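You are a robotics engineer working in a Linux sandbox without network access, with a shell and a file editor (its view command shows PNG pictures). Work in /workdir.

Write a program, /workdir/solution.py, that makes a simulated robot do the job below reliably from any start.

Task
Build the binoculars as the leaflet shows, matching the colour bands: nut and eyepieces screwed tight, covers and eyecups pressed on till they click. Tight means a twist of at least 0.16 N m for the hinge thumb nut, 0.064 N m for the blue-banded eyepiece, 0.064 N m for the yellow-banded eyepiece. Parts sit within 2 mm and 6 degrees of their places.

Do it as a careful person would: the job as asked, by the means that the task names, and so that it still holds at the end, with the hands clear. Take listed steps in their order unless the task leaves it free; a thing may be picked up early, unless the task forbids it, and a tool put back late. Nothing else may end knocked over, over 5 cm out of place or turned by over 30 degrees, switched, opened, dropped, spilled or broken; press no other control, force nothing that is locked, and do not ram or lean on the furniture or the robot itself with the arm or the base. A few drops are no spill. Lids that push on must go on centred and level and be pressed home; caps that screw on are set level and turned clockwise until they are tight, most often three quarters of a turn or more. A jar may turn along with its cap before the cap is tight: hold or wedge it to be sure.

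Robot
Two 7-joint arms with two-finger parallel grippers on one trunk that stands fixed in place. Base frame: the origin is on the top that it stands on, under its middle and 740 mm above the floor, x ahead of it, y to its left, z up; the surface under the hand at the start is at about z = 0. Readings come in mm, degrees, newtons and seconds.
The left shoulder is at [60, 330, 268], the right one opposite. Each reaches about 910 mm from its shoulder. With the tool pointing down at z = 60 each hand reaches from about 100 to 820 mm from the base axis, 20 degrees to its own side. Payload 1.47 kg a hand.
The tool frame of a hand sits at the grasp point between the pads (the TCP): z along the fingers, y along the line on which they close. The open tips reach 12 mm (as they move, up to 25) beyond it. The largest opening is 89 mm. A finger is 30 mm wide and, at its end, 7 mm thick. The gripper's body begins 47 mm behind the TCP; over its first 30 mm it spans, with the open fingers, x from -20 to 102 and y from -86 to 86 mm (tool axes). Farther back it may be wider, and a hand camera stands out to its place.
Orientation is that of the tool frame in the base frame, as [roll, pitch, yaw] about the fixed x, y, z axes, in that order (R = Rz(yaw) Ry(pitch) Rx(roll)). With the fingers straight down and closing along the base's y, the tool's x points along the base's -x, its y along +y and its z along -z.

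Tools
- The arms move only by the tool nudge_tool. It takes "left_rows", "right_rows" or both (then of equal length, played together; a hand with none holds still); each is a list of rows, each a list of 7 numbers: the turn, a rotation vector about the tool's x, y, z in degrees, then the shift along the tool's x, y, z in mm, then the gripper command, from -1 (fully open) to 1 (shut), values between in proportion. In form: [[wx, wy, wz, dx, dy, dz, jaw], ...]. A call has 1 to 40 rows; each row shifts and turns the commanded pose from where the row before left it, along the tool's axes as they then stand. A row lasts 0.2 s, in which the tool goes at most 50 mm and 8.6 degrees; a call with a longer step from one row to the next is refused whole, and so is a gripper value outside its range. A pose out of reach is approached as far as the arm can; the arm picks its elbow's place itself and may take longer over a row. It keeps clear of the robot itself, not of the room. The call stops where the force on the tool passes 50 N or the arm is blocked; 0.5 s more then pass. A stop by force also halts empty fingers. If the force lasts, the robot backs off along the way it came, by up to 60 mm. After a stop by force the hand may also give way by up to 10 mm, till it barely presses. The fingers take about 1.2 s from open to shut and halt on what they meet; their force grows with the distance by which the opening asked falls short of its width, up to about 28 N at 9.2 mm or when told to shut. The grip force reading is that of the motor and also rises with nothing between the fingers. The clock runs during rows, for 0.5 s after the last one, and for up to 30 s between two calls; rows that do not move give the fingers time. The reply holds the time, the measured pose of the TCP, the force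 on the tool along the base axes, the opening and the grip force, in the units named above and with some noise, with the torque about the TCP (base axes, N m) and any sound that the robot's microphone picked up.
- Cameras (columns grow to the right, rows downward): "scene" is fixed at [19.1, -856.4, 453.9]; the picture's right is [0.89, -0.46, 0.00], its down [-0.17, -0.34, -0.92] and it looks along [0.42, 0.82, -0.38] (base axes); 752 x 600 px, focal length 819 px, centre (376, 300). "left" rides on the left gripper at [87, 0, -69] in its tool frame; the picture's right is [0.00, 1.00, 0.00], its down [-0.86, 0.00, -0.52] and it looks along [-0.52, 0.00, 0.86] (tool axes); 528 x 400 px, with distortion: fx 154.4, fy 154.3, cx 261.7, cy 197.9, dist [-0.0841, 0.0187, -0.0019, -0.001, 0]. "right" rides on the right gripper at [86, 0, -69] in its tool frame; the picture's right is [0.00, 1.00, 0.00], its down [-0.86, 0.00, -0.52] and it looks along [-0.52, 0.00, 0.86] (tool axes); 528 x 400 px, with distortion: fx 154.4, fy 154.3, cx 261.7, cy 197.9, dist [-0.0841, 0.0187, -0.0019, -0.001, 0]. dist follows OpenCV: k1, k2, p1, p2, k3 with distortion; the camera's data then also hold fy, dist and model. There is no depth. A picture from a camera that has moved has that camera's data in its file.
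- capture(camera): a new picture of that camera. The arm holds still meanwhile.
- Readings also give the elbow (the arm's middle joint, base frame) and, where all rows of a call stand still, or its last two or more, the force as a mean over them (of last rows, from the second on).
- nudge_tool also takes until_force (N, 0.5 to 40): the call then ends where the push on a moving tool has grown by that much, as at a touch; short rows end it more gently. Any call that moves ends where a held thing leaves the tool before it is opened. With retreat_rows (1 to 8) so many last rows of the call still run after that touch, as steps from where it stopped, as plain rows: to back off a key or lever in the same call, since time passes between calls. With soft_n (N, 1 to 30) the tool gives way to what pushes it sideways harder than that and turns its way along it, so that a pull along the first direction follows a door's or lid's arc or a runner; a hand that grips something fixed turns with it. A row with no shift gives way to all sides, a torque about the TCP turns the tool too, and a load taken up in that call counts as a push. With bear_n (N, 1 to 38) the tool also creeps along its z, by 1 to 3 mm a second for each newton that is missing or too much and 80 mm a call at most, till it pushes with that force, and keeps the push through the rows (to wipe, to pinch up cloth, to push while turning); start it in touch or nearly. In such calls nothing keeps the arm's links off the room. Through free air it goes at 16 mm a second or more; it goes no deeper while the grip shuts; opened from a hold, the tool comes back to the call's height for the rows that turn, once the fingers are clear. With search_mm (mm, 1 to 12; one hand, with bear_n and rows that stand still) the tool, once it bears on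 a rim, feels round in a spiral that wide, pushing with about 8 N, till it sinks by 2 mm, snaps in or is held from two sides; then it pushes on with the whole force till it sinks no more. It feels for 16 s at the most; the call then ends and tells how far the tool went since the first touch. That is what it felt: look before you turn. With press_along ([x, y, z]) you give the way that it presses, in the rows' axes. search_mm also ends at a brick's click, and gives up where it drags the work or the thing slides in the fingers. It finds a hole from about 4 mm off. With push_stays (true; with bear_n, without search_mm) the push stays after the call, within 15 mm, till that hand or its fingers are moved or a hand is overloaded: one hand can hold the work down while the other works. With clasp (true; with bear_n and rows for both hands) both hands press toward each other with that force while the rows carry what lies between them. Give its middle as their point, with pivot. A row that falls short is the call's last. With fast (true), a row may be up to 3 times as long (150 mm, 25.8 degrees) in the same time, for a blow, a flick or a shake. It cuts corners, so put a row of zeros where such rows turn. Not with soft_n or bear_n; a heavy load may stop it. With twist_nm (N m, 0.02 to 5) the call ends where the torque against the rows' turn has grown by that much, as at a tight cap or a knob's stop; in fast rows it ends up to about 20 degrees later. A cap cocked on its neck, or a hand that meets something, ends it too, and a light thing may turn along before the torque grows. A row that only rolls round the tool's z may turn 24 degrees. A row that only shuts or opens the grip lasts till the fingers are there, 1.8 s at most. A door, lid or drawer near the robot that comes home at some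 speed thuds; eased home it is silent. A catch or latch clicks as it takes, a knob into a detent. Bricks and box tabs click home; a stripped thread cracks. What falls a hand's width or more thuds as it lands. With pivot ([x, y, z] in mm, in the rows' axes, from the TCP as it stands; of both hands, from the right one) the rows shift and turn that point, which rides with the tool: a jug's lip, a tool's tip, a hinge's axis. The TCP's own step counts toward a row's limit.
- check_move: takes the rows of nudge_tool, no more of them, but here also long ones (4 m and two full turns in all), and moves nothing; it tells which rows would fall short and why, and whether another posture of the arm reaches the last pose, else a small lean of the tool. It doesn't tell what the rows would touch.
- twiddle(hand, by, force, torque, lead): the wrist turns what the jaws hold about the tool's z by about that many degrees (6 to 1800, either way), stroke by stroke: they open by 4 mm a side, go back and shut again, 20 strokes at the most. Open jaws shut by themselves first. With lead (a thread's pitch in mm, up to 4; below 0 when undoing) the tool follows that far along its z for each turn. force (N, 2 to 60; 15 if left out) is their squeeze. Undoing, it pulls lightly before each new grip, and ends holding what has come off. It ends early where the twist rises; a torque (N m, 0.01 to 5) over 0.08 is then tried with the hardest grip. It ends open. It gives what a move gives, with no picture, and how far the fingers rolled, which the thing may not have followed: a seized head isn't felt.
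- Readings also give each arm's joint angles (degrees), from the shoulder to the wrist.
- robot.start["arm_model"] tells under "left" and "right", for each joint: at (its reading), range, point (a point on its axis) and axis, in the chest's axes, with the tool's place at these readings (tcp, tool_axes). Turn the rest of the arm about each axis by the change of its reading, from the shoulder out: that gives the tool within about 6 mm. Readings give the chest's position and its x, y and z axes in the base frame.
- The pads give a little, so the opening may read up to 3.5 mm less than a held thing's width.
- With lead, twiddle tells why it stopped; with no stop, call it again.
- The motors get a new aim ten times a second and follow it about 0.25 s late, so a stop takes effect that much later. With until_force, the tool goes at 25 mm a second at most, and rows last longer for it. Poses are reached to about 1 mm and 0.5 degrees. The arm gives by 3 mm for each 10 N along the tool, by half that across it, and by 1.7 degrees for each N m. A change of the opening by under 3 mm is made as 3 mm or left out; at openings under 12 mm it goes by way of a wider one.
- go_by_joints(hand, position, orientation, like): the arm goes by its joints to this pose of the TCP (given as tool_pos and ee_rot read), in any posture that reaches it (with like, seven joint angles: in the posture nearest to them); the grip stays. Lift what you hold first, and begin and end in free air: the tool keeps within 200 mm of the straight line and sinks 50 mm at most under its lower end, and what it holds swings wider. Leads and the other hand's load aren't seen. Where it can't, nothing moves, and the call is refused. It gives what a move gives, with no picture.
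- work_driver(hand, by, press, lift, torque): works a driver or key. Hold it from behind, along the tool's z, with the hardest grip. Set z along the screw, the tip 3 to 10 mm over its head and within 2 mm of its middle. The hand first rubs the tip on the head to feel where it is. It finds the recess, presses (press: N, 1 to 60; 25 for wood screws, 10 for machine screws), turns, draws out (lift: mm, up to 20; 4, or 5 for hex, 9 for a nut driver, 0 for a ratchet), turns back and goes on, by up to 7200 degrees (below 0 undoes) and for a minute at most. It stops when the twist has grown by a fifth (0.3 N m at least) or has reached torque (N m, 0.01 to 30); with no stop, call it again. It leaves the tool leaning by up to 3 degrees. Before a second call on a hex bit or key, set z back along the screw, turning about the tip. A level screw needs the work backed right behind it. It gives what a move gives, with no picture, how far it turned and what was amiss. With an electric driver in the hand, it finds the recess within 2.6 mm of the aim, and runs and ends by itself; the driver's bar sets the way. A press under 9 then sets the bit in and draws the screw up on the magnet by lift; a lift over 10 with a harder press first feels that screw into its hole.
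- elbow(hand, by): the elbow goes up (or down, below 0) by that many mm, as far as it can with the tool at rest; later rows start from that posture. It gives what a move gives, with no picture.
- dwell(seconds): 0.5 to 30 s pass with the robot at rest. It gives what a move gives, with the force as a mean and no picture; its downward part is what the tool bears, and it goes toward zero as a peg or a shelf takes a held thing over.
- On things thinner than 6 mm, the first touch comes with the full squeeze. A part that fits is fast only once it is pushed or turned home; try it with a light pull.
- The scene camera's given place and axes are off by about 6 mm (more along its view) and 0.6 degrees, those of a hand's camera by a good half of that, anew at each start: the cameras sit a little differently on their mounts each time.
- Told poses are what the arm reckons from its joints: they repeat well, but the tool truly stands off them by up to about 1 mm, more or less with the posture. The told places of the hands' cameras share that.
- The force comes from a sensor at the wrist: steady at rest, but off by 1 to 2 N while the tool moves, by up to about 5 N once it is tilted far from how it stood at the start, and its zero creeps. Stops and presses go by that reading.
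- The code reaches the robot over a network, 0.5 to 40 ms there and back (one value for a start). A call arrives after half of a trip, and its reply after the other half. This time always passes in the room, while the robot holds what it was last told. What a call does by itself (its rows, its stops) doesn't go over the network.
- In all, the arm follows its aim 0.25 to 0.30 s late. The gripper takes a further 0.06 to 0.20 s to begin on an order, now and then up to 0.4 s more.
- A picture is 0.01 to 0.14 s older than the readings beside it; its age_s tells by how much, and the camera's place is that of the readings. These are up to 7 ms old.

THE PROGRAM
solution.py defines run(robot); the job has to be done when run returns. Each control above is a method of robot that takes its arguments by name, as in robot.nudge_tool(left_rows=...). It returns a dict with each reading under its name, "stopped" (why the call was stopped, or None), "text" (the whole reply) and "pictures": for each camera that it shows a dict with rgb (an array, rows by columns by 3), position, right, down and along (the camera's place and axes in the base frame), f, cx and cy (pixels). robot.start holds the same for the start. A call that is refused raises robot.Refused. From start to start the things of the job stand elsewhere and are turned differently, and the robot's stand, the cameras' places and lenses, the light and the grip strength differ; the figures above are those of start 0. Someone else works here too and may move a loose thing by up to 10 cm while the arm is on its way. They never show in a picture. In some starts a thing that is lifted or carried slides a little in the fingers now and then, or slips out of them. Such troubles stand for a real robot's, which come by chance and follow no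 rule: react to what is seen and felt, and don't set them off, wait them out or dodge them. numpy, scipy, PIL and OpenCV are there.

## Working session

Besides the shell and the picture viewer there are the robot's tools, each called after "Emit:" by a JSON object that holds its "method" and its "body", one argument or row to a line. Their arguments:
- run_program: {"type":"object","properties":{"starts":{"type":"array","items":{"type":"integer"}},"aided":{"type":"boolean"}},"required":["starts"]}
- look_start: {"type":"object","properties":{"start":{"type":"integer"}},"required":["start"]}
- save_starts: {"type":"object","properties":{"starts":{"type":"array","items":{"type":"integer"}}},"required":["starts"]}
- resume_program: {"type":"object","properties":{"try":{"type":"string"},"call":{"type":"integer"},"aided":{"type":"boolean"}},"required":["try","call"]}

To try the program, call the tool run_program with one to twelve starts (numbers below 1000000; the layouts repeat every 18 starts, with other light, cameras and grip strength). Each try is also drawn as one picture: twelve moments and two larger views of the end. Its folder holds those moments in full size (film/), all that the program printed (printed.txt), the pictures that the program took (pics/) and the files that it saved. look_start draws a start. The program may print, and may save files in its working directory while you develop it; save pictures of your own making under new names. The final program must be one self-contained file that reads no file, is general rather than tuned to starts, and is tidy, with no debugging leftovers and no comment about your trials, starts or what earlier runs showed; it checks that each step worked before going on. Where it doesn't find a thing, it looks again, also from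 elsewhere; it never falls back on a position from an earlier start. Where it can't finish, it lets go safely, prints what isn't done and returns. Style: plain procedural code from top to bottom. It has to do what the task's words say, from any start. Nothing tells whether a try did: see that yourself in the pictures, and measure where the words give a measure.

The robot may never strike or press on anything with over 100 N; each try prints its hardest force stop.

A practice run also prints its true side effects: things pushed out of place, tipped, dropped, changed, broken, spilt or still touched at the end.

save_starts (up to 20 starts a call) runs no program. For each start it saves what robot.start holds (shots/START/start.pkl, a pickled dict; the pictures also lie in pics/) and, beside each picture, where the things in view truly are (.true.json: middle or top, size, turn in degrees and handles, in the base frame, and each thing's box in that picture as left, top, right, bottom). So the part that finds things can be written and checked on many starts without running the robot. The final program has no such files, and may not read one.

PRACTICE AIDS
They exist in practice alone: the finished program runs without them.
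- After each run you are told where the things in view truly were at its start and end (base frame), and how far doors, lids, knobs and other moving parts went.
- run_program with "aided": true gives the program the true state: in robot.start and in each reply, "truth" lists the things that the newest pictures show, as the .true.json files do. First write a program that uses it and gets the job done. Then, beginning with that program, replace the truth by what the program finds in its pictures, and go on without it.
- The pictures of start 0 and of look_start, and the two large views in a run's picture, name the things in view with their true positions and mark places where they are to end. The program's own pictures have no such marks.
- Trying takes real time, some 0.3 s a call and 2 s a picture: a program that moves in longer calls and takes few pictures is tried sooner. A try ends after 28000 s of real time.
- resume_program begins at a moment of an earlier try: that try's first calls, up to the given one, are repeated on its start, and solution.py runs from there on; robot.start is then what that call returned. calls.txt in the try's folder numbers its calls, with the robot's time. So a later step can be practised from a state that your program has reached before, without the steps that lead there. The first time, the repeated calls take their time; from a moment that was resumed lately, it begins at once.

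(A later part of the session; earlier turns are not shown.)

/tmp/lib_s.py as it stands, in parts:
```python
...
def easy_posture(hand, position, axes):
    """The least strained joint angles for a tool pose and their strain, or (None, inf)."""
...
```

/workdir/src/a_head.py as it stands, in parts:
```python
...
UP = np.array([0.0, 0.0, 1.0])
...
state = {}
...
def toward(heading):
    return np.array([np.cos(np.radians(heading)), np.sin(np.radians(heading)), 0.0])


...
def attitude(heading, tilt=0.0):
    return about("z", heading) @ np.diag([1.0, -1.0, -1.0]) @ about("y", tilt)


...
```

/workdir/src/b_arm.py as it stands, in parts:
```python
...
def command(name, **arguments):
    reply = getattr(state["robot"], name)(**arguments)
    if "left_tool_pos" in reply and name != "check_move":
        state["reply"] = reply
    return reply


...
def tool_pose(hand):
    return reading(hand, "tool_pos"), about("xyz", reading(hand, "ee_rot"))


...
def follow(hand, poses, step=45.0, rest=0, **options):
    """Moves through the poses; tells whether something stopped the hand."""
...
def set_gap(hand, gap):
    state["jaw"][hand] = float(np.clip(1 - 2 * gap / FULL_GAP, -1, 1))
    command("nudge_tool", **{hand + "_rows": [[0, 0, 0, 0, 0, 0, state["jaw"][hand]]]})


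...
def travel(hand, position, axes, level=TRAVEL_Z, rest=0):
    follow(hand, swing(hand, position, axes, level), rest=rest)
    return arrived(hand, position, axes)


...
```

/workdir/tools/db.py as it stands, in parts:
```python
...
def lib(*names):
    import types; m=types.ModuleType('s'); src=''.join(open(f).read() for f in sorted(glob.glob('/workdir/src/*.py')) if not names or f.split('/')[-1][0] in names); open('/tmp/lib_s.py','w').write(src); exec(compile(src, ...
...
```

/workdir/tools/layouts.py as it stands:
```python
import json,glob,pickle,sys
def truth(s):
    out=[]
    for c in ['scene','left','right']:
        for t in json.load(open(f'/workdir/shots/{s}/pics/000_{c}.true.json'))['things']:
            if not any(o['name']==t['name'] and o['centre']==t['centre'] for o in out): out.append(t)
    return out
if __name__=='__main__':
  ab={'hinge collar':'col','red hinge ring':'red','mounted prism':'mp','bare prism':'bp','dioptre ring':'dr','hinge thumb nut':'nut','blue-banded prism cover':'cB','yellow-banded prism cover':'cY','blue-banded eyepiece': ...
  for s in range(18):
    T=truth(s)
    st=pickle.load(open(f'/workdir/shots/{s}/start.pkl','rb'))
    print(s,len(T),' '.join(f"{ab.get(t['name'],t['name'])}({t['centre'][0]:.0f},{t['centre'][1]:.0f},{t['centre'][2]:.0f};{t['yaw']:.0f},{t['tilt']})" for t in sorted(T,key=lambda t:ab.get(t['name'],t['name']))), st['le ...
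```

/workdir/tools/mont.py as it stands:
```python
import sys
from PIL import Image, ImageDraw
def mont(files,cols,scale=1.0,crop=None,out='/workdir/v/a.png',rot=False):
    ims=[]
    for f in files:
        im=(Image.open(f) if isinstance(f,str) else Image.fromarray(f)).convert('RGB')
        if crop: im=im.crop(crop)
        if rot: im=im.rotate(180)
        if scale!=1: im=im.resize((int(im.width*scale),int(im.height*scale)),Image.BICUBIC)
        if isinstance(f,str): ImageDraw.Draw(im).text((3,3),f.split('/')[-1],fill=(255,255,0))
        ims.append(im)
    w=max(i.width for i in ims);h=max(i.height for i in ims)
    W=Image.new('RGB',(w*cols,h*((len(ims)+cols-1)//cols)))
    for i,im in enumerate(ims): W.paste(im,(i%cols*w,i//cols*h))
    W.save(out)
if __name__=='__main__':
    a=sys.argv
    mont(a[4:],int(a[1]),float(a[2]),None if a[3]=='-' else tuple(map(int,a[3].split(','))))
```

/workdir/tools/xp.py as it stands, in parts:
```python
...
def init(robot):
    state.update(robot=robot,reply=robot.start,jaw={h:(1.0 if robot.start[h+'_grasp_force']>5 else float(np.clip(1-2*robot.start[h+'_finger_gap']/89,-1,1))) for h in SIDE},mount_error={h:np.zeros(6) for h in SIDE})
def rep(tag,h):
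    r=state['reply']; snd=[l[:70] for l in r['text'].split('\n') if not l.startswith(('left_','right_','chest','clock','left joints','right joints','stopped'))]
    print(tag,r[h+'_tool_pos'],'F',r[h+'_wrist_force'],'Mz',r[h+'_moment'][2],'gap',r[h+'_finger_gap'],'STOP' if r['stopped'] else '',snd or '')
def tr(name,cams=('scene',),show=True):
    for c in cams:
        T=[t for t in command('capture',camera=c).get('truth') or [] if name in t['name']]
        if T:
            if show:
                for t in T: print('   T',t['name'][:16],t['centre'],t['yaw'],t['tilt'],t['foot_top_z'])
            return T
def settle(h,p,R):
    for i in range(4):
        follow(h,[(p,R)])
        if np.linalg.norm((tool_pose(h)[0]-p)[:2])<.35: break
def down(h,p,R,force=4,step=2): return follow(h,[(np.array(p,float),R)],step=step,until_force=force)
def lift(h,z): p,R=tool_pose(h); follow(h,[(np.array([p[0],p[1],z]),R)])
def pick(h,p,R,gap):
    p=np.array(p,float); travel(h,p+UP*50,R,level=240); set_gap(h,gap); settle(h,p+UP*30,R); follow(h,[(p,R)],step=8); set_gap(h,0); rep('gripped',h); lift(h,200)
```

View /workdir/runs/019_start1/film.png

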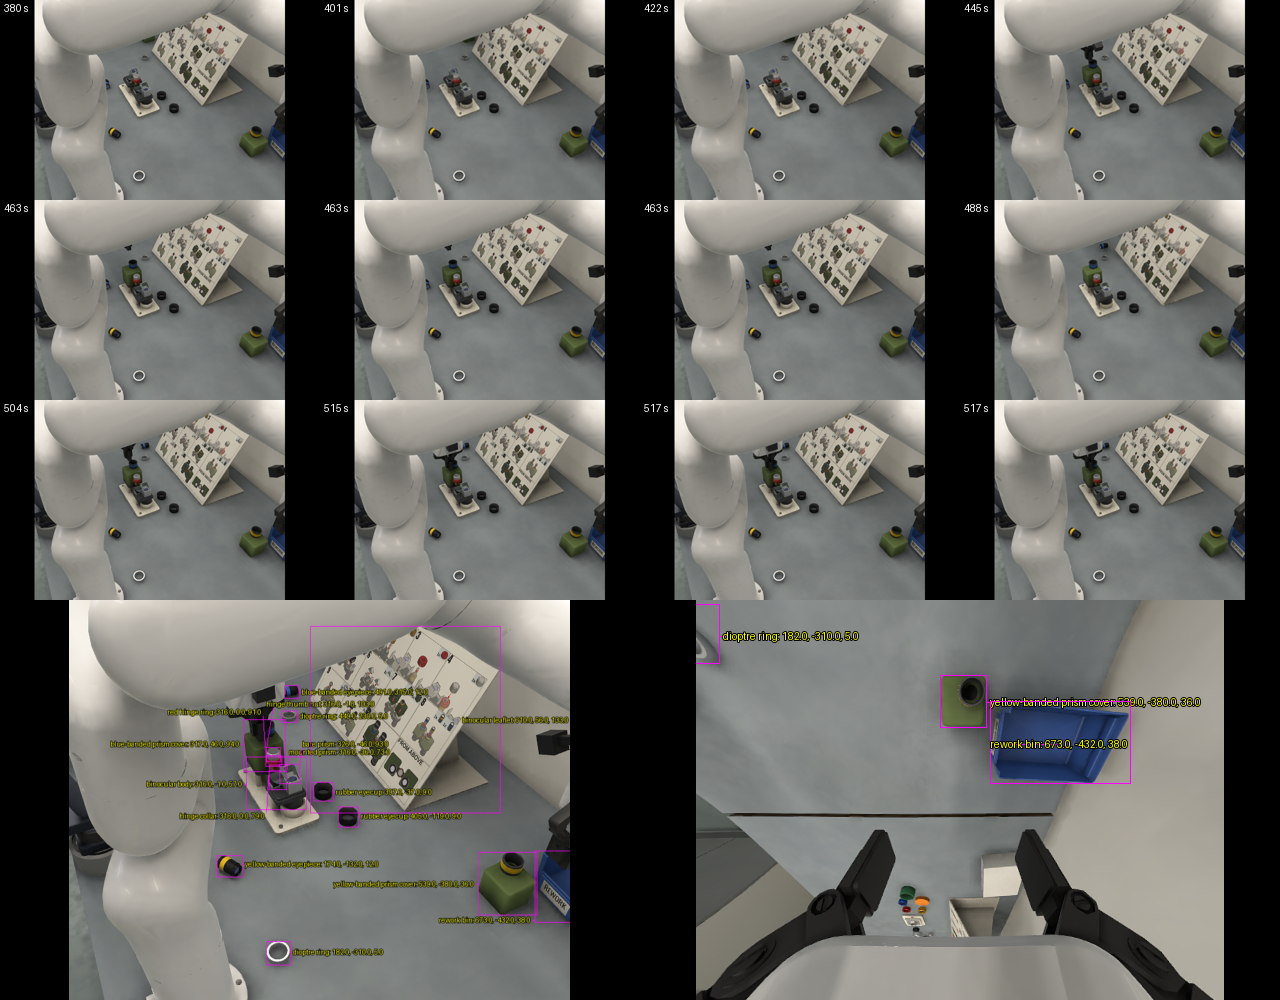

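```bash
cd /workdir; cat > e1.py <<'EOF'
def full(): print('\n'.join(l[:400] for l in state['reply']['text'].split('\n') if not l.startswith(('left_','right_','chest','clock','left joints','right joints'))), [k for k in state['reply'] if not k.startswith(('left','right'))])
def run(robot):
    init(robot); h='left'; N=np.array([317-11.,.75+36,0]); state['jaw'][h]=1.0
    R=attitude(-90); p=np.array([317-5,46.,0])
    for f in(24,32):
        down(h,p+UP*140,R,f,1); rep('press%d'%f,h); full()
    lift(h,220); tr('blue-banded prism')
    t=tr('blue-banded eyepiece',('scene','left'))[0]; hd=t['yaw']+180; c=np.array([*t['centre'][:2],0.])
    pick(h,c+toward(hd)*10+UP*30.5,attitude(hd,-25),42)
    R=attitude(0,65); p=np.array([430,360.,0]); print(travel(h,p+UP*50,R,level=240)); down(h,p+UP*20,R,3,1); rep('set',h); tr('blue-banded eye',('left','scene')); set_gap(h,45); q,_=tool_pose(h); follow(h,[(q-R[:,2]*30+UP*20,R)]); lift(h,200)
    R=attitude(0); travel(h,p+UP*200-toward(0)*60,R,level=200); t=tr('blue-banded eyepiece',('left','scene'))[0]; c=np.array([*t['centre'][:2],0.])
    pick(h,c+UP*(22+24.8),attitude(90),42); travel(h,N+UP*190,attitude(90),level=240); R=attitude(90); settle(h,N+UP*185,R); tr('blue'); down(h,N+UP*140,R,4,1); rep('in',h); tr('blue')
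    for k in range(4):
        r=command('twiddle',hand=h,by=360,torque=.09,lead=1.0); rep('tw',h); print(r['stopped'],r.get('fingers rolled')); tr('blue-banded eye')
        if r.get('fingers rolled',360)<300: break
EOF
cat src/a_head.py src/b_arm.py src/c_cam.py tools/xp.py e1.py > solution.py
```

```text
(no output)
```

Emit:
{"method": "resume_program", "body": {
  "try": "runs/019_start1",
  "call": 321,
  "aided": true
}}

```text
start 1: the program ran to its end; ended at 524 s after 43 calls; force stops 0; side effects: bn cover l is still touched; picture: runs/020_start1/film.png
truly, at the start (base frame, mm): hinge collar middle [411.0, 106.0, 7.0], turned -173.0 degrees; red hinge ring middle [243.0, -137.0, 5.0], turned -106.0 degrees; mounted prism middle [230.0, 337.0, 10.0], turned 45.0 degrees; bare prism middle [339.0, 224.0, 10.0], turned 158.0 degrees; dioptre ring middle [451.0, 231.0, 5.0], turned 139.0 degrees; mounted prism middle [169.0, 34.0, 10.0], turned -142.0 degrees; bare prism middle [488.0, -193.0, 10.0], turned -122.0 degrees; dioptre ring middle [182.0, -310.0, 5.0], turned 130.0 degrees; hinge thumb nut middle [297.0, -174.0, 7.0], turned 153.0 degrees; blue-banded prism cover middle [449.0, 393.0, 29.0], turned 72.0 degrees; blue-banded eyepiece middle [232.0, 123.0, 12.0], turned 79.0 degrees; rubber eyecup middle [405.0, -119.0, 9.0], turned -32.0 degrees; yellow-banded prism cover middle [365.0, -356.0, 29.0], turned 43.0 degrees; yellow-banded eyepiece middle [174.0, -132.0, 12.0], turned -62.0 degrees; rubber eyecup middle [397.0, -37.0, 9.0], turned 160.0 degrees; binocular body middle [316.0, 0.0, 57.0], turned -90.0 degrees
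truly, at the end (base frame, mm): hinge collar middle [316.0, 0.0, 79.0], turned -175.0 degrees; red hinge ring middle [316.0, -1.0, 91.0], turned -108.0 degrees; mounted prism middle [316.0, -36.0, 73.0], turned 0.0 degrees; dioptre ring middle [451.0, 231.0, 5.0], turned 139.0 degrees; bare prism middle [326.0, -46.0, 93.0], turned -90.0 degrees; dioptre ring middle [182.0, -310.0, 5.0], turned 130.0 degrees; hinge thumb nut middle [316.0, -1.0, 103.0], turned 151.0 degrees; blue-banded prism cover middle [316.0, 45.0, 94.0], turned 90.0 degrees; blue-banded eyepiece middle [467.0, 339.0, 12.0], turned -142.0 degrees; rubber eyecup middle [405.0, -119.0, 9.0], turned -32.0 degrees; yellow-banded prism cover middle [539.0, -380.0, 36.0], turned -180.0 degrees; yellow-banded eyepiece middle [174.0, -132.0, 12.0], turned -62.0 degrees; rubber eyecup middle [397.0, -37.0, 9.0], turned 160.0 degrees; binocular body middle [316.0, -1.0, 57.0], turned -90.0 degrees; rework bin middle [673.0, -432.0, 38.0], turned -93.0 degrees; binocular leaflet middle [601.0, 58.0, 133.0], turned -90.0 degrees
press24 [313.2, 45.0, 153.6] F [0.3, 0.0, 0.0] Mz 0.0 gap 0.0 STOP 
stopped in row 14 (left hand): the force on the tool changed by as much as was asked; the commanded pose now lies on the row's line, as far along as the tool got ['stopped', 'text', 'clock', 'chest position', 'chest axes', 'stopped in row 14 (left hand)', 'truth', 'pictures']
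press32 [312.6, 45.9, 153.2] F [-4.8, 6.1, 27.0] Mz 0.02 gap 0.0  
 ['stopped', 'text', 'clock', 'chest position', 'chest axes', 'truth', 'pictures']
   T blue-banded pris [316.0, 47.0, 94.0] 90.0 0 [58.0, 129.0]
   T blue-banded eyep [232.0, 123.0, 12.0] 79.0 90 [0.0, 24.0]
gripped [228.5, 111.3, 29.4] F [1.5, -0.9, 1.6] Mz 0.06 gap 23.9  
False
set [431.8, 360.3, 68.4] F [1.1, 0.2, 0.4] Mz -0.03 gap 23.9  
   T blue-banded eyep [449.0, 360.0, 56.0] -179.0 1 [38.0, 74.0]
   T blue-banded eyep [467.0, 339.0, 12.0] -142.0 90 [-5.0, 29.0]
gripped [432.4, 359.1, 68.2] F [1.2, 0.2, 0.6] Mz -0.02 gap 0.0  
   T blue-banded pris [316.0, 45.0, 94.0] 90.0 0 [58.0, 129.0]
   T blue-banded eyep [467.0, 339.0, 12.0] -142.0 90 [-5.0, 29.0]
in [308.3, 40.4, 152.6] F [0.6, 0.1, 0.9] Mz 0.02 gap 0.0 STOP 
   T blue-banded pris [316.0, 45.0, 94.0] 90.0 0 [58.0, 129.0]
   T blue-banded eyep [467.0, 339.0, 12.0] -142.0 90 [-5.0, 29.0]
tw [308.3, 40.4, 152.7] F [0.6, 0.0, 0.9] Mz 0.03 gap 0.0 STOP ['fingers rolled: 0.0', 'strokes: 0']
the jaws are shut, and hold nothing 0.0
   T blue-banded eyep [467.0, 339.0, 12.0] -142.0 90 [-5.0, 29.0]
```

```bash
cd /workdir; tail -n 43 runs/020_start1/calls.txt | tr '\n' ';'; ls runs/020_start1/film; python3 tools/mont.py 3 0.6 - runs/020_start1/film/0[6-9]*.png runs/020_start1/film/1*.png; python3 -c "
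import sys; sys.path.insert(0,'tools')
from db import *
s=lib('a','b')
for x in (430,480,520,560,600):
  for z in (30,50,70): print(x,z,s.easy_posture('left',np.array([x,360,z]),s.attitude(0,65)))
"
```

```text
322 459.5 s nudge_tool;323 462.9 s nudge_tool;324 463.9 s nudge_tool;325 463.9 s capture;326 463.9 s capture;327 466.4 s nudge_tool;328 467.7 s nudge_tool;329 468.5 s nudge_tool;330 469.2 s nudge_tool;331 470.0 s nudge_tool;332 470.8 s nudge_tool;333 472.1 s nudge_tool;334 473.5 s nudge_tool;335 474.9 s nudge_tool;336 480.7 s nudge_tool;337 489.3 s nudge_tool;338 491.7 s nudge_tool;339 491.7 s capture;340 492.9 s nudge_tool;341 493.6 s nudge_tool;342 494.4 s nudge_tool;343 495.2 s nudge_tool;344 495.2 s capture;345 496.0 s nudge_tool;346 497.3 s nudge_tool;347 498.3 s nudge_tool;348 499.0 s nudge_tool;349 499.8 s nudge_tool;350 500.6 s nudge_tool;351 501.3 s nudge_tool;352 502.7 s nudge_tool;353 503.9 s nudge_tool;354 507.2 s nudge_tool;355 508.0 s nudge_tool;356 508.8 s nudge_tool;357 509.7 s nudge_tool;358 510.5 s nudge_tool;359 510.5 s capture;360 519.1 s nudge_tool;361 522.1 s nudge_tool;362 522.1 s capture;363 524.2 s twiddle;364 524.3 s capture;00_439s.png
01_463s.png
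02_463s.png
03_464s.png
04_464s.png
05_489s.png
06_489s.png
07_511s.png
08_522s.png
09_524s.png
10_524s.png
11_524s.png
430 30 (array([-85.52,  94.21,  47.02, 167.41, -18.26, -83.88, -88.  ]), np.float64(1.742420950242407))
430 50 (array([-85.84,  92.34,  51.6 , 169.86, -13.51, -84.91, -88.  ]), np.float64(2.115656671889945))
430 70 (array([-74.39,  74.96,  50.73, 171.26, -10.82, -88.65, -68.  ]), np.float64(2.5258401515870057))
480 30 (array([-54.67,  67.34,  38.79, 158.1 , -11.88, -87.3 , -48.  ]), np.float64(1.276814635443631))
480 50 (array([-28.96,  50.1 ,  18.4 , 159.74,  -8.84, -89.69, -20.  ]), np.float64(1.2226775000688348))
480 70 (array([-20.74,  42.91,  11.27, 162.24,  -7.89, -87.93, -12.  ]), np.float64(1.1093566511375588))
520 30 (array([-23.27,  52.32,  14.8 , 151.24,  -7.54, -85.12, -16.  ]), np.float64(0.6395461722980614))
520 50 (array([-14.67,  46.15,   6.93, 153.72,  -6.81, -83.76,  -8.  ]), np.float64(0.49950637340429344))
520 70 (array([-15.87,  41.08,   8.19, 156.26,  -6.51, -81.14,  -8.  ]), np.float64(0.37914707521351065))
560 30 (array([-14.04,  50.27,   7.44, 144.97,  -6.03, -79.13,  -8.  ]), np.float64(0.2282050992860426))
560 50 (array([ -9.8 ,  45.39,   3.27, 147.39,  -5.95, -77.38,  -4.  ]), np.float64(0.14342755835774176))
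560 70 (array([-10.5 ,  40.68,   3.97, 149.72,  -5.88, -74.96,  -4.  ]), np.float64(0.07009620930620596))
600 30 (array([ -9.38,  50.2 ,   3.72, 138.26,  -5.35, -73.05,  -4.  ]), np.float64(0.030625291258673016))
600 50 (array([ -5.01,  45.86,  -0.88, 140.53,  -5.66, -71.41,   0.  ]), np.float64(0.009138517105945947))
600 70 (array([ -5.3 ,  41.5 ,  -0.64, 142.68,  -5.8 , -69.2 ,   0.  ]), np.float64(0.004266691114191481))
```

View /workdir/v/a.png

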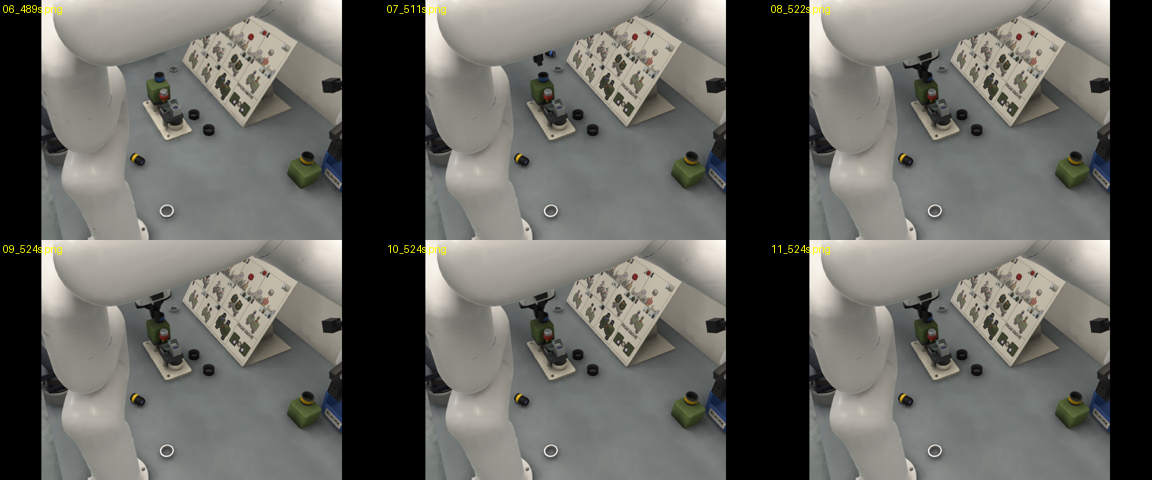

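```bash
cd /workdir; cat > e1.py <<'EOF'
def full(): print('\n'.join(l[:400] for l in state['reply']['text'].split('\n') if not l.startswith(('left_','right_','chest','clock','left joints','right joints'))))
def pull(h):
    c=np.array([317,46.,0]); R=attitude(-90); lift(h,200); set_gap(h,76); follow(h,[(c+UP*170,R)]); follow(h,[(c+UP*115,R)],step=10); set_gap(h,0); command('dwell',seconds=1); rep('grip',h)
    follow(h,[(c+UP*121,R)],step=1,rest=3); rep('pulled',h); tr('blue-banded prism'); tr('body'); follow(h,[(c+UP*115,R)],step=1); set_gap(h,76); lift(h,200); set_gap(h,0)
def run(robot):
    init(robot); h='left'; N=np.array([317-11.,.75+36,0]); state['jaw'][h]=1.0
    R=attitude(-90); p=np.array([317-5,46.,0])
    pull(h); follow(h,[(p+UP*165,R)]); down(h,p+UP*140,R,3,1)
    for f in(15,22,30,38):
        command('nudge_tool',left_rows=[[0,0,0,0,0,0,1]]*8,bear_n=f); rep('bear%d'%f,h); full()
    lift(h,220); tr('blue-banded prism'); pull(h); lift(h,220)
    t=tr('blue-banded eyepiece',('scene','left'))[0]; hd=t['yaw']+180; c=np.array([*t['centre'][:2],0.])
    pick(h,c+toward(hd)*10+UP*31,attitude(hd,-30),42)
    R=attitude(5,60); p=np.array([515,375.,0]); print(travel(h,p+UP*50,R,level=240)); down(h,p+UP*20,R,3,1); rep('set',h); tr('blue-banded eye',('left','scene')); set_gap(h,45); q,_=tool_pose(h); follow(h,[(q-R[:,2]*30+UP*20,R)]); lift(h,200)
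    R=attitude(0); travel(h,p+UP*200-toward(0)*60,R,level=200); t=tr('blue-banded eyepiece',('left','scene'))[0]; c=np.array([*t['centre'][:2],0.])
    pick(h,c+UP*(22+24.8),attitude(90),42); travel(h,N+UP*190,attitude(90),level=240); R=attitude(90); settle(h,N+UP*185,R); tr('blue'); down(h,N+UP*140,R,4,1); rep('in',h); tr('blue')
    for k in range(4):
        r=command('twiddle',hand=h,by=360,torque=.09,lead=1.0); rep('tw',h); print(r['stopped'],r.get('fingers rolled')); tr('blue-banded eye')
        if abs(r.get('fingers rolled',360))<300: break
EOF
cat src/a_head.py src/b_arm.py src/c_cam.py tools/xp.py e1.py > solution.py
```

```text
(no output)
```

Emit:
{"method": "resume_program", "body": {
  "try": "runs/019_start1",
  "call": 321,
  "aided": true
}}

```text
start 1: the program ran to its end; ended at 563 s after 69 calls; force stops 2, the hardest at 90 N; side effects: bn cover l is still touched; picture: runs/021_start1/film.png
truly, at the start (base frame, mm): hinge collar middle [411.0, 106.0, 7.0], turned -173.0 degrees; red hinge ring middle [243.0, -137.0, 5.0], turned -106.0 degrees; mounted prism middle [230.0, 337.0, 10.0], turned 45.0 degrees; bare prism middle [339.0, 224.0, 10.0], turned 158.0 degrees; dioptre ring middle [451.0, 231.0, 5.0], turned 139.0 degrees; mounted prism middle [169.0, 34.0, 10.0], turned -142.0 degrees; bare prism middle [488.0, -193.0, 10.0], turned -122.0 degrees; dioptre ring middle [182.0, -310.0, 5.0], turned 130.0 degrees; hinge thumb nut middle [297.0, -174.0, 7.0], turned 153.0 degrees; blue-banded prism cover middle [449.0, 393.0, 29.0], turned 72.0 degrees; blue-banded eyepiece middle [232.0, 123.0, 12.0], turned 79.0 degrees; rubber eyecup middle [405.0, -119.0, 9.0], turned -32.0 degrees; yellow-banded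 prism cover middle [365.0, -356.0, 29.0], turned 43.0 degrees; yellow-banded eyepiece middle [174.0, -132.0, 12.0], turned -62.0 degrees; rubber eyecup middle [397.0, -37.0, 9.0], turned 160.0 degrees; binocular body middle [316.0, 0.0, 57.0], turned -90.0 degrees
truly, at the end (base frame, mm): hinge collar middle [316.0, 0.0, 79.0], turned -176.0 degrees; red hinge ring middle [316.0, 0.0, 91.0], turned -109.0 degrees; mounted prism middle [315.0, -36.0, 73.0], turned -1.0 degrees; dioptre ring middle [451.0, 231.0, 5.0], turned 139.0 degrees; bare prism middle [324.0, -46.0, 93.0], turned -91.0 degrees; dioptre ring middle [182.0, -310.0, 5.0], turned 130.0 degrees; hinge thumb nut middle [316.0, 0.0, 103.0], turned 150.0 degrees; blue-banded prism cover middle [317.0, 46.0, 94.0], turned 89.0 degrees; blue-banded eyepiece middle [230.0, 124.0, 12.0], turned 174.0 degrees; rubber eyecup middle [405.0, -119.0, 9.0], turned -32.0 degrees; yellow-banded prism cover middle [539.0, -380.0, 36.0], turned -180.0 degrees; yellow-banded eyepiece middle [174.0, -132.0, 12.0], turned -62.0 degrees; rubber eyecup middle [397.0, -37.0, 9.0], turned 160.0 degrees; binocular body middle [316.0, 0.0, 57.0], turned -91.0 degrees; rework bin middle [673.0, -432.0, 38.0], turned -93.0 degrees; binocular leaflet middle [601.0, 58.0, 133.0], turned -90.0 degrees
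grip [317.4, 46.2, 114.6] F [0.0, 0.1, 0.8] Mz 0.01 gap 59.3  
pulled [317.1, 46.3, 120.7] F [0.3, 0.0, -0.4] Mz 0.01 gap 59.3  
   T blue-banded pris [317.0, 47.0, 101.0] 90.0 1 [65.0, 138.0]
   T binocular body [316.0, 0.0, 57.0] -90.0 0 [8.0, 105.0]
bear15 [313.2, 44.3, 153.9] F [-1.9, 3.2, 16.2] Mz 0.02 gap 0.0  

bear22 [313.5, 44.3, 153.8] F [-3.7, 5.2, 21.1] Mz 0.02 gap 0.0  

bear30 [313.9, 44.1, 153.9] F [-7.0, 7.8, 29.6] Mz 0.06 gap 0.0  

bear38 [313.8, 43.9, 153.8] F [-8.4, 10.1, 37.9] Mz 0.1 gap 0.0  

   T blue-banded pris [317.0, 46.0, 95.0] 90.0 0 [59.0, 130.0]
grip [317.0, 46.2, 114.8] F [0.5, 0.2, 0.4] Mz 0.01 gap 58.7  
pulled [316.9, 46.7, 121.2] F [0.5, -0.2, -0.3] Mz 0.01 gap 58.7  
   T blue-banded pris [317.0, 46.0, 101.0] 90.0 0 [66.0, 137.0]
   T binocular body [317.0, 0.0, 57.0] -90.0 0 [8.0, 105.0]
   T blue-banded eyep [232.0, 123.0, 12.0] 79.0 90 [0.0, 24.0]
gripped [229.5, 112.0, 62.9] F [1.1, 0.3, 0.3] Mz 0.09 gap 0.0  ['stops so far: 2, the hardest at 90 N']
True
set [515.4, 376.4, 25.5] F [1.0, 0.1, 0.5] Mz -0.01 gap 0.0 STOP ['stops so far: 2, the hardest at 90 N']
   T blue-banded eyep [232.0, 123.0, 12.0] 79.0 90 [0.0, 24.0]
   T blue-banded eyep [232.0, 123.0, 12.0] 79.0 90 [0.0, 24.0]
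gripped [231.9, 123.0, 48.3] F [0.4, 0.4, 2.6] Mz 0.01 gap 0.0  ['stops so far: 2, the hardest at 90 N']
   T blue-banded pris [317.0, 45.0, 94.0] 89.0 0 [58.0, 129.0]
   T blue-banded eyep [230.0, 124.0, 12.0] 174.0 90 [-1.0, 25.0]
in [306.8, 36.1, 142.5] F [0.5, -0.2, 0.3] Mz 0.01 gap 0.0 STOP ['stops so far: 2, the hardest at 90 N']
   T blue-banded pris [317.0, 46.0, 94.0] 89.0 0 [58.0, 129.0]
   T blue-banded eyep [230.0, 124.0, 12.0] 174.0 90 [-1.0, 25.0]
tw [306.7, 36.2, 142.5] F [0.4, 0.1, 0.1] Mz 0.02 gap 0.0 STOP ['stops so far: 2, the hardest at 90 N', 'fingers rolled: 0.0', 'strokes: 0']
the jaws are shut, and hold nothing 0.0
   T blue-banded eyep [230.0, 124.0, 12.0] 174.0 90 [-1.0, 25.0]
```

```bash
cd /workdir; ls v; ls runs/003_start0 runs/003_start0/pics runs/004_start0/pics runs/005_start1/pics runs/006_start1/pics runs/007_start1/pics | tr '\n' ' '
```

```text
a.png
b.png
cal.pkl
cal3.pkl
maps.pkl
runs/003_start0: a0.pkl a1.pkl a2.pkl a3.pkl a4.pkl calls.txt film film.png l0.pkl l1.pkl l2.pkl l3.pkl l4.pkl l5.pkl pics printed.txt solution.py  runs/003_start0/pics: 000_left.json 000_left.png 000_right.json 000_right.png 000_scene.json 000_scene.png 003_left.json 003_left.png 006_left.json 006_left.png 008_left.json 008_left.png 010_left.json 010_left.png 012_left.json 012_left.png 016_left.json 016_left.png 018_left.json 018_left.png 020_left.json 020_left.png 023_left.json 023_left.png 025_left.json 025_left.png 027_left.json 027_left.png  runs/004_start0/pics: 000_left.json 000_left.png 000_right.json 000_right.png 000_scene.json 000_scene.png 003_left.json 003_left.png 006_left.json 006_left.png 008_left.json 008_left.png 010_left.json 010_left.png 012_left.json 012_left.png 016_left.json 016_left.png 018_left.json 018_left.png 021_left.json 021_left.png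 024_left.json 024_left.png 026_left.json 026_left.png 028_left.json 028_left.png 030_left.json 030_left.png 034_left.json 034_left.png 036_left.json 036_left.png 038_left.json 038_left.png 043_left.json 043_left.png 045_left.json 045_left.png 047_left.json 047_left.png 052_left.json 052_left.png 054_left.json 054_left.png 059_left.json 059_left.png 061_left.json 061_left.png 066_left.json 066_left.png 068_left.json 068_left.png 073_left.json 073_left.png 075_left.json 075_left.png 081_right.json 081_right.png 086_right.json 086_right.png 088_right.json 088_right.png 093_right.json 093_right.png 095_right.json 095_right.png 100_right.json 100_right.png 102_right.json 102_right.png  runs/005_start1/pics: 000_left.json 000_left.png 000_right.json 000_right.png 000_scene.json 000_scene.png 004_left.json 004_left.png 006_left.json 006_left.png 008_left.json 008_left.png 010_left.json 010_left.png 013_left.json 013_left.png 015_left.json 015_left.png 017_left.json 017_left.png 020_left.json 020_left.png 022_left.json 022_left.png 024_left.json 024_left.png 047_right.json 047_right.png 049_right.json 049_right.png 051_right.json 051_right.png 054_right.json 054_right.png 056_right.json 056_right.png 058_right.json 058_right.png 060_right.json 060_right.png 063_right.json 063_right.png 065_right.json 065_right.png 068_right.json 068_right.png  runs/006_start1/pics: 000_left.json 000_left.png 000_right.json 000_right.png 000_scene.json 000_scene.png 013_left.json 013_left.png 021_left.json 021_left.png 025_scene.json 025_scene.png 027_scene.json 027_scene.png 041_right.json 041_right.png 051_right.json 051_right.png 054_scene.json 054_scene.png 056_scene.json 056_scene.png 065_right.json 065_right.png 074_right.json 074_right.png 078_scene.json 078_scene.png 081_scene.json 081_scene.png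  runs/007_start1/pics: 085_scene.json 085_scene.png 095_left.json 095_left.png 
```

```bash
cd /workdir; python3 tools/mont.py 3 0.8 - runs/003_start0/pics/0{16,18,20,23,25,27}_left.png
```

```text
(no output)
```

View /workdir/v/a.png

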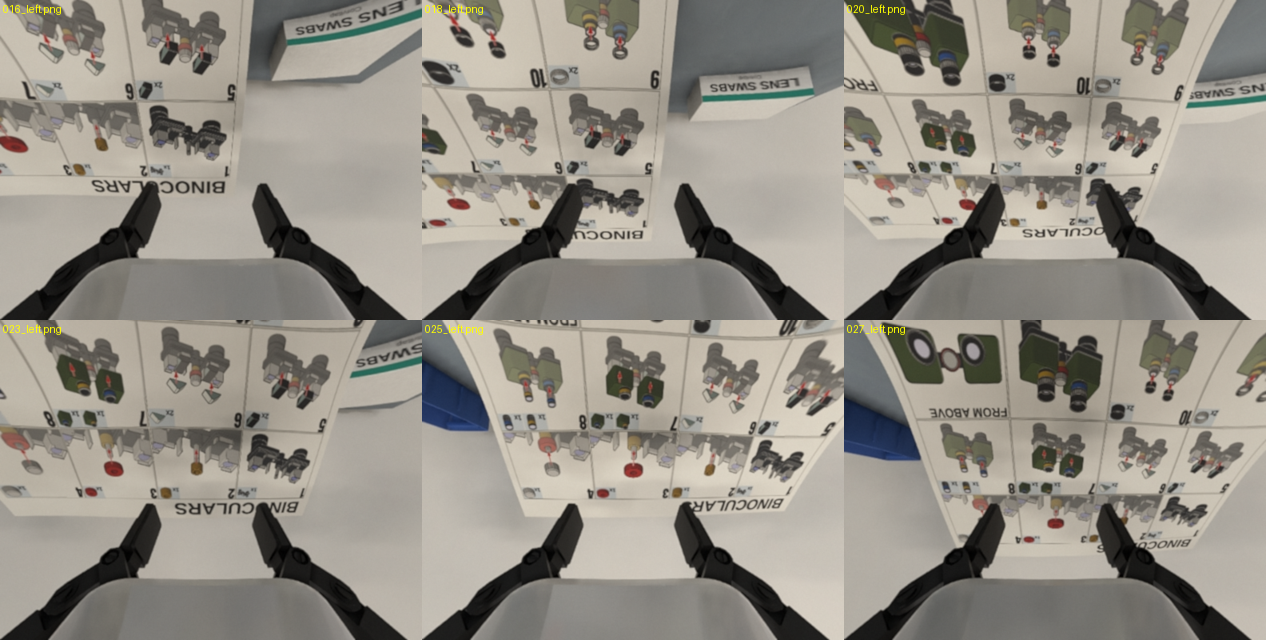

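```bash
cd /workdir; ls runs/021_start1/pics | grep png | tr '\n' ' '; python3 - <<'EOF'
import sys,glob; sys.path.insert(0,'tools')
from mont import mont
import numpy as np
from PIL import Image
f=sorted(glob.glob('runs/021_start1/pics/*scene.png'))
ims=[np.array(Image.open(x).convert('RGB').crop((210,200,350,380)).resize((560,720),Image.LANCZOS)) for x in (f[0],f[2])]
ims=[np.clip((i/255.)**.6*255,0,255).astype(np.uint8) for i in ims]
ims.append(np.array(Image.open('runs/003_start0/pics/027_left.png').convert('RGB').rotate(180).crop((220,255,470,400)).resize((750,435),Image.LANCZOS)))
mont(ims,3,.75)
EOF
```

```text
377_scene.png 378_scene.png 390_scene.png 398_scene.png 399_scene.png 405_scene.png 417_left.png 423_left.png 434_scene.png 437_scene.png 439_scene.png 
```

View /workdir/v/a.png

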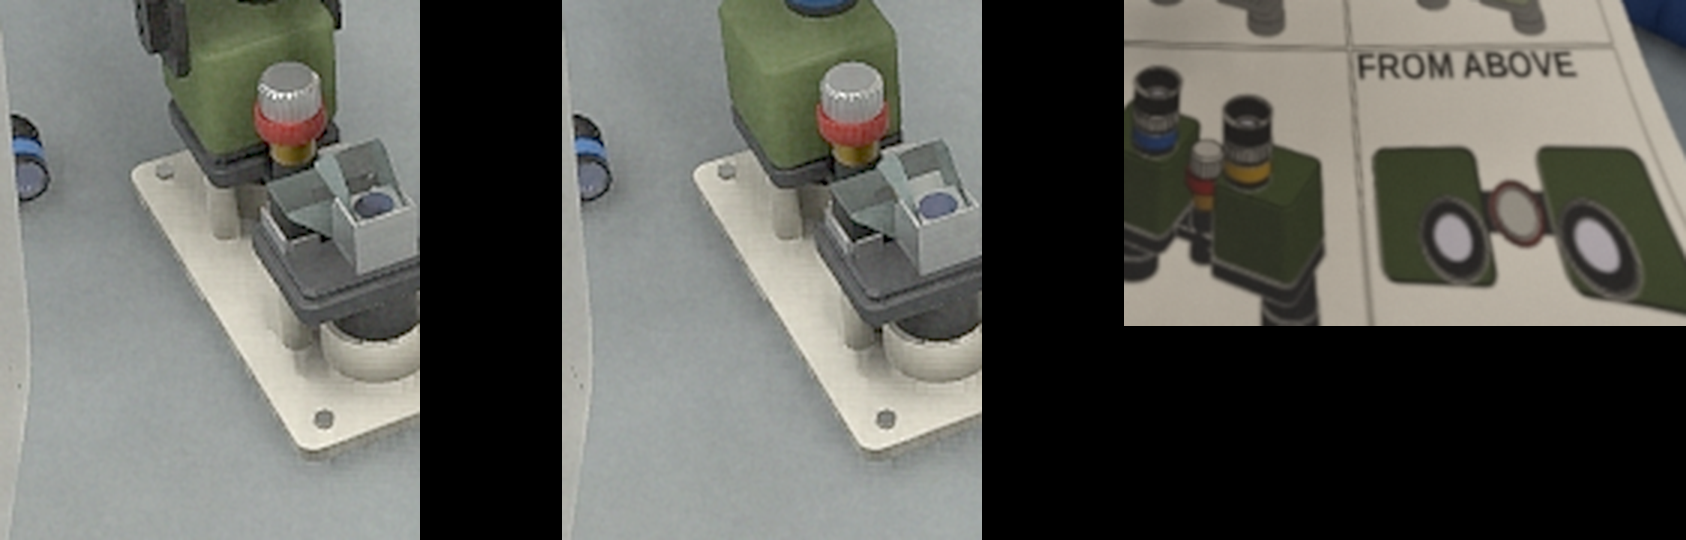

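```bash
cd /workdir; cat > e1.py <<'EOF'
def full(): print('\n'.join(l[:400] for l in state['reply']['text'].split('\n') if not l.startswith(('left_','right_','chest','clock','left joints','right joints'))))
def pull(h):
    c=np.array([317,46.,0]); R=attitude(-90); lift(h,200); set_gap(h,76); follow(h,[(c+UP*170,R)]); follow(h,[(c+UP*115,R)],step=10); set_gap(h,0); command('dwell',seconds=1); rep('grip',h)
    for z in(117,119,122): follow(h,[(c+UP*z,R)],step=1,rest=3); rep('pulled',h)
    tr('blue-banded prism'); tr('body'); follow(h,[(c+UP*115,R)],step=1)
def probe(h):
    R=attitude(-90); p=np.array([317+14,52.,0]); follow(h,[(tool_pose(h)[0]*[1,1,0]+UP*190,R),(p+UP*190,R)]); set_gap(h,0); follow(h,[(p+UP*143,R)],step=15); down(h,p+UP*120,R,2,.5); rep('probe',h); return p,R
def run(robot):
    init(robot); h='left'; state['jaw'][h]=1.0
    probe(h); pull(h); set_gap(h,76); p,R=probe(h)
    for f in(10,15,20,25,30,38):
        command('nudge_tool',left_rows=[[0,0,0,0,0,0,1]]*6,bear_n=f); rep('bear%d'%f,h)
    probe(h); pull(h); set_gap(h,76); lift(h,200)
EOF
cat src/a_head.py src/b_arm.py src/c_cam.py tools/xp.py e1.py > solution.py
```

```text
(no output)
```

Emit:
{"method": "resume_program", "body": {
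  "try": "runs/019_start1",
  "call": 324,
  "aided": true
}}

```text
start 1: the program ran to its end; ended at 523 s after 45 calls; force stops 0; side effects: none; picture: runs/022_start1/film.png
truly, at the start (base frame, mm): hinge collar middle [411.0, 106.0, 7.0], turned -173.0 degrees; red hinge ring middle [243.0, -137.0, 5.0], turned -106.0 degrees; mounted prism middle [230.0, 337.0, 10.0], turned 45.0 degrees; bare prism middle [339.0, 224.0, 10.0], turned 158.0 degrees; dioptre ring middle [451.0, 231.0, 5.0], turned 139.0 degrees; mounted prism middle [169.0, 34.0, 10.0], turned -142.0 degrees; bare prism middle [488.0, -193.0, 10.0], turned -122.0 degrees; dioptre ring middle [182.0, -310.0, 5.0], turned 130.0 degrees; hinge thumb nut middle [297.0, -174.0, 7.0], turned 153.0 degrees; blue-banded prism cover middle [449.0, 393.0, 29.0], turned 72.0 degrees; blue-banded eyepiece middle [232.0, 123.0, 12.0], turned 79.0 degrees; rubber eyecup middle [405.0, -119.0, 9.0], turned -32.0 degrees; yellow-banded prism cover middle [365.0, -356.0, 29.0], turned 43.0 degrees; yellow-banded eyepiece middle [174.0, -132.0, 12.0], turned -62.0 degrees; rubber eyecup middle [397.0, -37.0, 9.0], turned 160.0 degrees; binocular body middle [316.0, 0.0, 57.0], turned -90.0 degrees
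truly, at the end (base frame, mm): hinge collar middle [316.0, 0.0, 79.0], turned -175.0 degrees; red hinge ring middle [316.0, -1.0, 91.0], turned -108.0 degrees; mounted prism middle [315.0, -36.0, 73.0], turned 0.0 degrees; dioptre ring middle [451.0, 231.0, 5.0], turned 139.0 degrees; bare prism middle [325.0, -46.0, 93.0], turned -90.0 degrees; dioptre ring middle [182.0, -310.0, 5.0], turned 130.0 degrees; hinge thumb nut middle [316.0, -1.0, 103.0], turned 151.0 degrees; blue-banded prism cover middle [316.0, 45.0, 95.0], turned 90.0 degrees; blue-banded eyepiece middle [232.0, 123.0, 12.0], turned 79.0 degrees; rubber eyecup middle [405.0, -119.0, 9.0], turned -32.0 degrees; yellow-banded prism cover middle [539.0, -380.0, 36.0], turned -180.0 degrees; yellow-banded eyepiece middle [174.0, -132.0, 12.0], turned -62.0 degrees; rubber eyecup middle [397.0, -37.0, 9.0], turned 160.0 degrees; binocular body middle [316.0, -1.0, 57.0], turned -90.0 degrees; rework bin middle [673.0, -432.0, 38.0], turned -93.0 degrees; binocular leaflet middle [601.0, 58.0, 133.0], turned -90.0 degrees
probe [334.3, 51.1, 154.6] F [-0.2, -0.4, 2.7] Mz 0.01 gap 0.0 STOP 
grip [316.5, 45.9, 114.8] F [0.6, -0.2, 0.5] Mz 0.02 gap 58.7  
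pulled [317.2, 45.7, 116.4] F [0.1, 0.2, -0.5] Mz 0.0 gap 58.7  
pulled [317.3, 46.1, 119.6] F [0.6, 0.0, -0.4] Mz 0.02 gap 58.7  
pulled [317.1, 46.3, 121.4] F [0.4, -0.1, -0.6] Mz 0.01 gap 58.7  
   T blue-banded pris [317.0, 46.0, 101.0] 90.0 1 [65.0, 137.0]
   T binocular body [316.0, 0.0, 57.0] -90.0 0 [8.0, 105.0]
probe [334.4, 50.1, 154.8] F [0.7, -0.2, 2.2] Mz 0.0 gap 0.0 STOP 
bear10 [336.5, 49.0, 153.6] F [1.2, 1.2, 10.9] Mz -0.02 gap 0.0  
bear15 [336.7, 49.1, 153.5] F [1.0, 2.2, 14.9] Mz 0.0 gap 0.0  
bear20 [336.9, 48.9, 153.5] F [-0.1, 4.4, 19.7] Mz 0.0 gap 0.0  
bear25 [337.4, 48.9, 153.3] F [-0.7, 6.5, 26.0] Mz -0.04 gap 0.0  
bear30 [338.3, 48.5, 153.5] F [-1.6, 7.9, 29.7] Mz -0.07 gap 0.0  
bear38 [339.8, 48.4, 153.3] F [-3.1, 10.7, 39.3] Mz -0.03 gap 0.0  
probe [332.4, 51.9, 154.6] F [0.7, 0.3, 2.1] Mz 0.02 gap 0.0 STOP 
grip [317.0, 45.6, 115.0] F [0.3, 0.1, 0.9] Mz 0.02 gap 58.7  
pulled [316.8, 45.8, 117.6] F [0.6, 0.3, -0.4] Mz 0.01 gap 58.7  
pulled [317.1, 46.8, 118.3] F [0.5, 0.2, -0.4] Mz 0.01 gap 58.7  
pulled [317.6, 46.0, 121.9] F [0.4, 0.2, -0.3] Mz 0.01 gap 58.7  
   T blue-banded pris [317.0, 46.0, 102.0] 90.0 0 [66.0, 137.0]
   T binocular body [316.0, -1.0, 57.0] -90.0 0 [8.0, 105.0]
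```

```bash
cd /workdir; cat > e1.py <<'EOF'
def full(): print('\n'.join(l[:400] for l in state['reply']['text'].split('\n') if not l.startswith(('left_','right_','chest','clock','left joints','right joints'))))
def run(robot):
    init(robot); h='left'; state['jaw'][h]=1.0
    c=np.array([317,46.,0]); R=attitude(-135+45); set_gap(h,76); follow(h,[(c+UP*170,R)]); follow(h,[(c+UP*103,R)],step=10); set_gap(h,0); lift(h,200)
    R=attitude(90); travel(h,c+UP*200,R,level=200); settle(h,c+UP*165,R); tr('blue-banded prism'); down(h,c+UP*90,R,4,2); rep('down',h); tr('blue-banded prism')
    for f in(8,12,16,20,25,30):
        command('nudge_tool',left_rows=[[0,0,0,0,0,0,1]]*6,bear_n=f); rep('bear%d'%f,h); tr('blue-banded prism')
    z=tool_pose(h)[0][2]
    for dz in(0,2,4): follow(h,[(c+UP*(z+dz),R)],step=1,rest=3); rep('pulled',h)
    tr('blue-banded prism'); tr('body'); follow(h,[(c+UP*z,R)],step=1); set_gap(h,76); lift(h,200)
EOF
cat src/a_head.py src/b_arm.py src/c_cam.py tools/xp.py e1.py > solution.py
```

```text
(no output)
```

Emit:
{"method": "resume_program", "body": {
  "try": "runs/019_start1",
  "call": 324,
  "aided": true
}}

```text
start 1: the program ran to its end; ended at 506 s after 33 calls; force stops 0; side effects: none; picture: runs/023_start1/film.png
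truly, at the start (base frame, mm): hinge collar middle [411.0, 106.0, 7.0], turned -173.0 degrees; red hinge ring middle [243.0, -137.0, 5.0], turned -106.0 degrees; mounted prism middle [230.0, 337.0, 10.0], turned 45.0 degrees; bare prism middle [339.0, 224.0, 10.0], turned 158.0 degrees; dioptre ring middle [451.0, 231.0, 5.0], turned 139.0 degrees; mounted prism middle [169.0, 34.0, 10.0], turned -142.0 degrees; bare prism middle [488.0, -193.0, 10.0], turned -122.0 degrees; dioptre ring middle [182.0, -310.0, 5.0], turned 130.0 degrees; hinge thumb nut middle [297.0, -174.0, 7.0], turned 153.0 degrees; blue-banded prism cover middle [449.0, 393.0, 29.0], turned 72.0 degrees; blue-banded eyepiece middle [232.0, 123.0, 12.0], turned 79.0 degrees; rubber eyecup middle [405.0, -119.0, 9.0], turned -32.0 degrees; yellow-banded prism cover middle [365.0, -356.0, 29.0], turned 43.0 degrees; yellow-banded eyepiece middle [174.0, -132.0, 12.0], turned -62.0 degrees; rubber eyecup middle [397.0, -37.0, 9.0], turned 160.0 degrees; binocular body middle [316.0, 0.0, 57.0], turned -90.0 degrees
truly, at the end (base frame, mm): hinge collar middle [316.0, 1.0, 79.0], turned -176.0 degrees; red hinge ring middle [316.0, 0.0, 91.0], turned -109.0 degrees; mounted prism middle [315.0, -35.0, 73.0], turned 0.0 degrees; dioptre ring middle [451.0, 231.0, 5.0], turned 139.0 degrees; bare prism middle [325.0, -46.0, 93.0], turned -90.0 degrees; dioptre ring middle [182.0, -310.0, 5.0], turned 130.0 degrees; hinge thumb nut middle [316.0, 0.0, 103.0], turned 150.0 degrees; blue-banded prism cover middle [317.0, 46.0, 94.0], turned -90.0 degrees; blue-banded eyepiece middle [232.0, 123.0, 12.0], turned 79.0 degrees; rubber eyecup middle [405.0, -119.0, 9.0], turned -32.0 degrees; yellow-banded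 prism cover middle [539.0, -380.0, 36.0], turned -180.0 degrees; yellow-banded eyepiece middle [174.0, -132.0, 12.0], turned -62.0 degrees; rubber eyecup middle [397.0, -37.0, 9.0], turned 160.0 degrees; binocular body middle [316.0, 0.0, 57.0], turned -90.0 degrees; rework bin middle [673.0, -432.0, 38.0], turned -93.0 degrees; binocular leaflet middle [601.0, 58.0, 133.0], turned -90.0 degrees
   T blue-banded pris [316.0, 46.0, 155.0] -90.0 0 [119.0, 190.0]
down [317.0, 46.6, 107.1] F [0.6, -0.1, 0.0] Mz 0.01 gap 58.7 STOP 
   T blue-banded pris [317.0, 46.0, 97.0] -90.0 0 [61.0, 133.0]
bear8 [317.4, 45.5, 104.8] F [-3.2, 3.1, 9.6] Mz -0.09 gap 58.7  
   T blue-banded pris [317.0, 45.0, 95.0] -90.0 0 [59.0, 130.0]
bear12 [317.4, 45.5, 104.7] F [-4.9, 4.3, 12.5] Mz -0.1 gap 58.7  
   T blue-banded pris [317.0, 45.0, 95.0] -90.0 0 [59.0, 130.0]
bear16 [317.0, 46.0, 103.6] F [-5.3, 4.5, 12.7] Mz -0.13 gap 58.7  ['heard: snap']
   T blue-banded pris [317.0, 46.0, 94.0] -90.0 0 [58.0, 129.0]
bear20 [317.0, 46.0, 103.6] F [-7.9, 6.9, 19.2] Mz -0.13 gap 58.7  
   T blue-banded pris [317.0, 46.0, 94.0] -90.0 0 [58.0, 129.0]
bear25 [317.1, 46.0, 103.6] F [-10.1, 8.5, 25.5] Mz -0.14 gap 58.7  
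   T blue-banded pris [317.0, 46.0, 94.0] -90.0 0 [58.0, 129.0]
bear30 [317.1, 45.5, 102.3] F [-11.1, 9.2, 27.5] Mz -0.13 gap 58.7  
   T blue-banded pris [317.0, 46.0, 94.0] -90.0 0 [58.0, 129.0]
pulled [317.1, 45.4, 102.2] F [-12.0, 7.5, 28.1] Mz 0.03 gap 58.7  
pulled [316.9, 45.5, 102.1] F [-7.8, 4.1, 20.9] Mz 0.05 gap 58.7  
pulled [316.5, 45.9, 102.4] F [-2.1, -2.3, 7.9] Mz 0.07 gap 58.7  
   T blue-banded pris [316.0, 46.0, 94.0] -90.0 0 [58.0, 129.0]
   T binocular body [317.0, 0.0, 57.0] -90.0 0 [8.0, 105.0]
```

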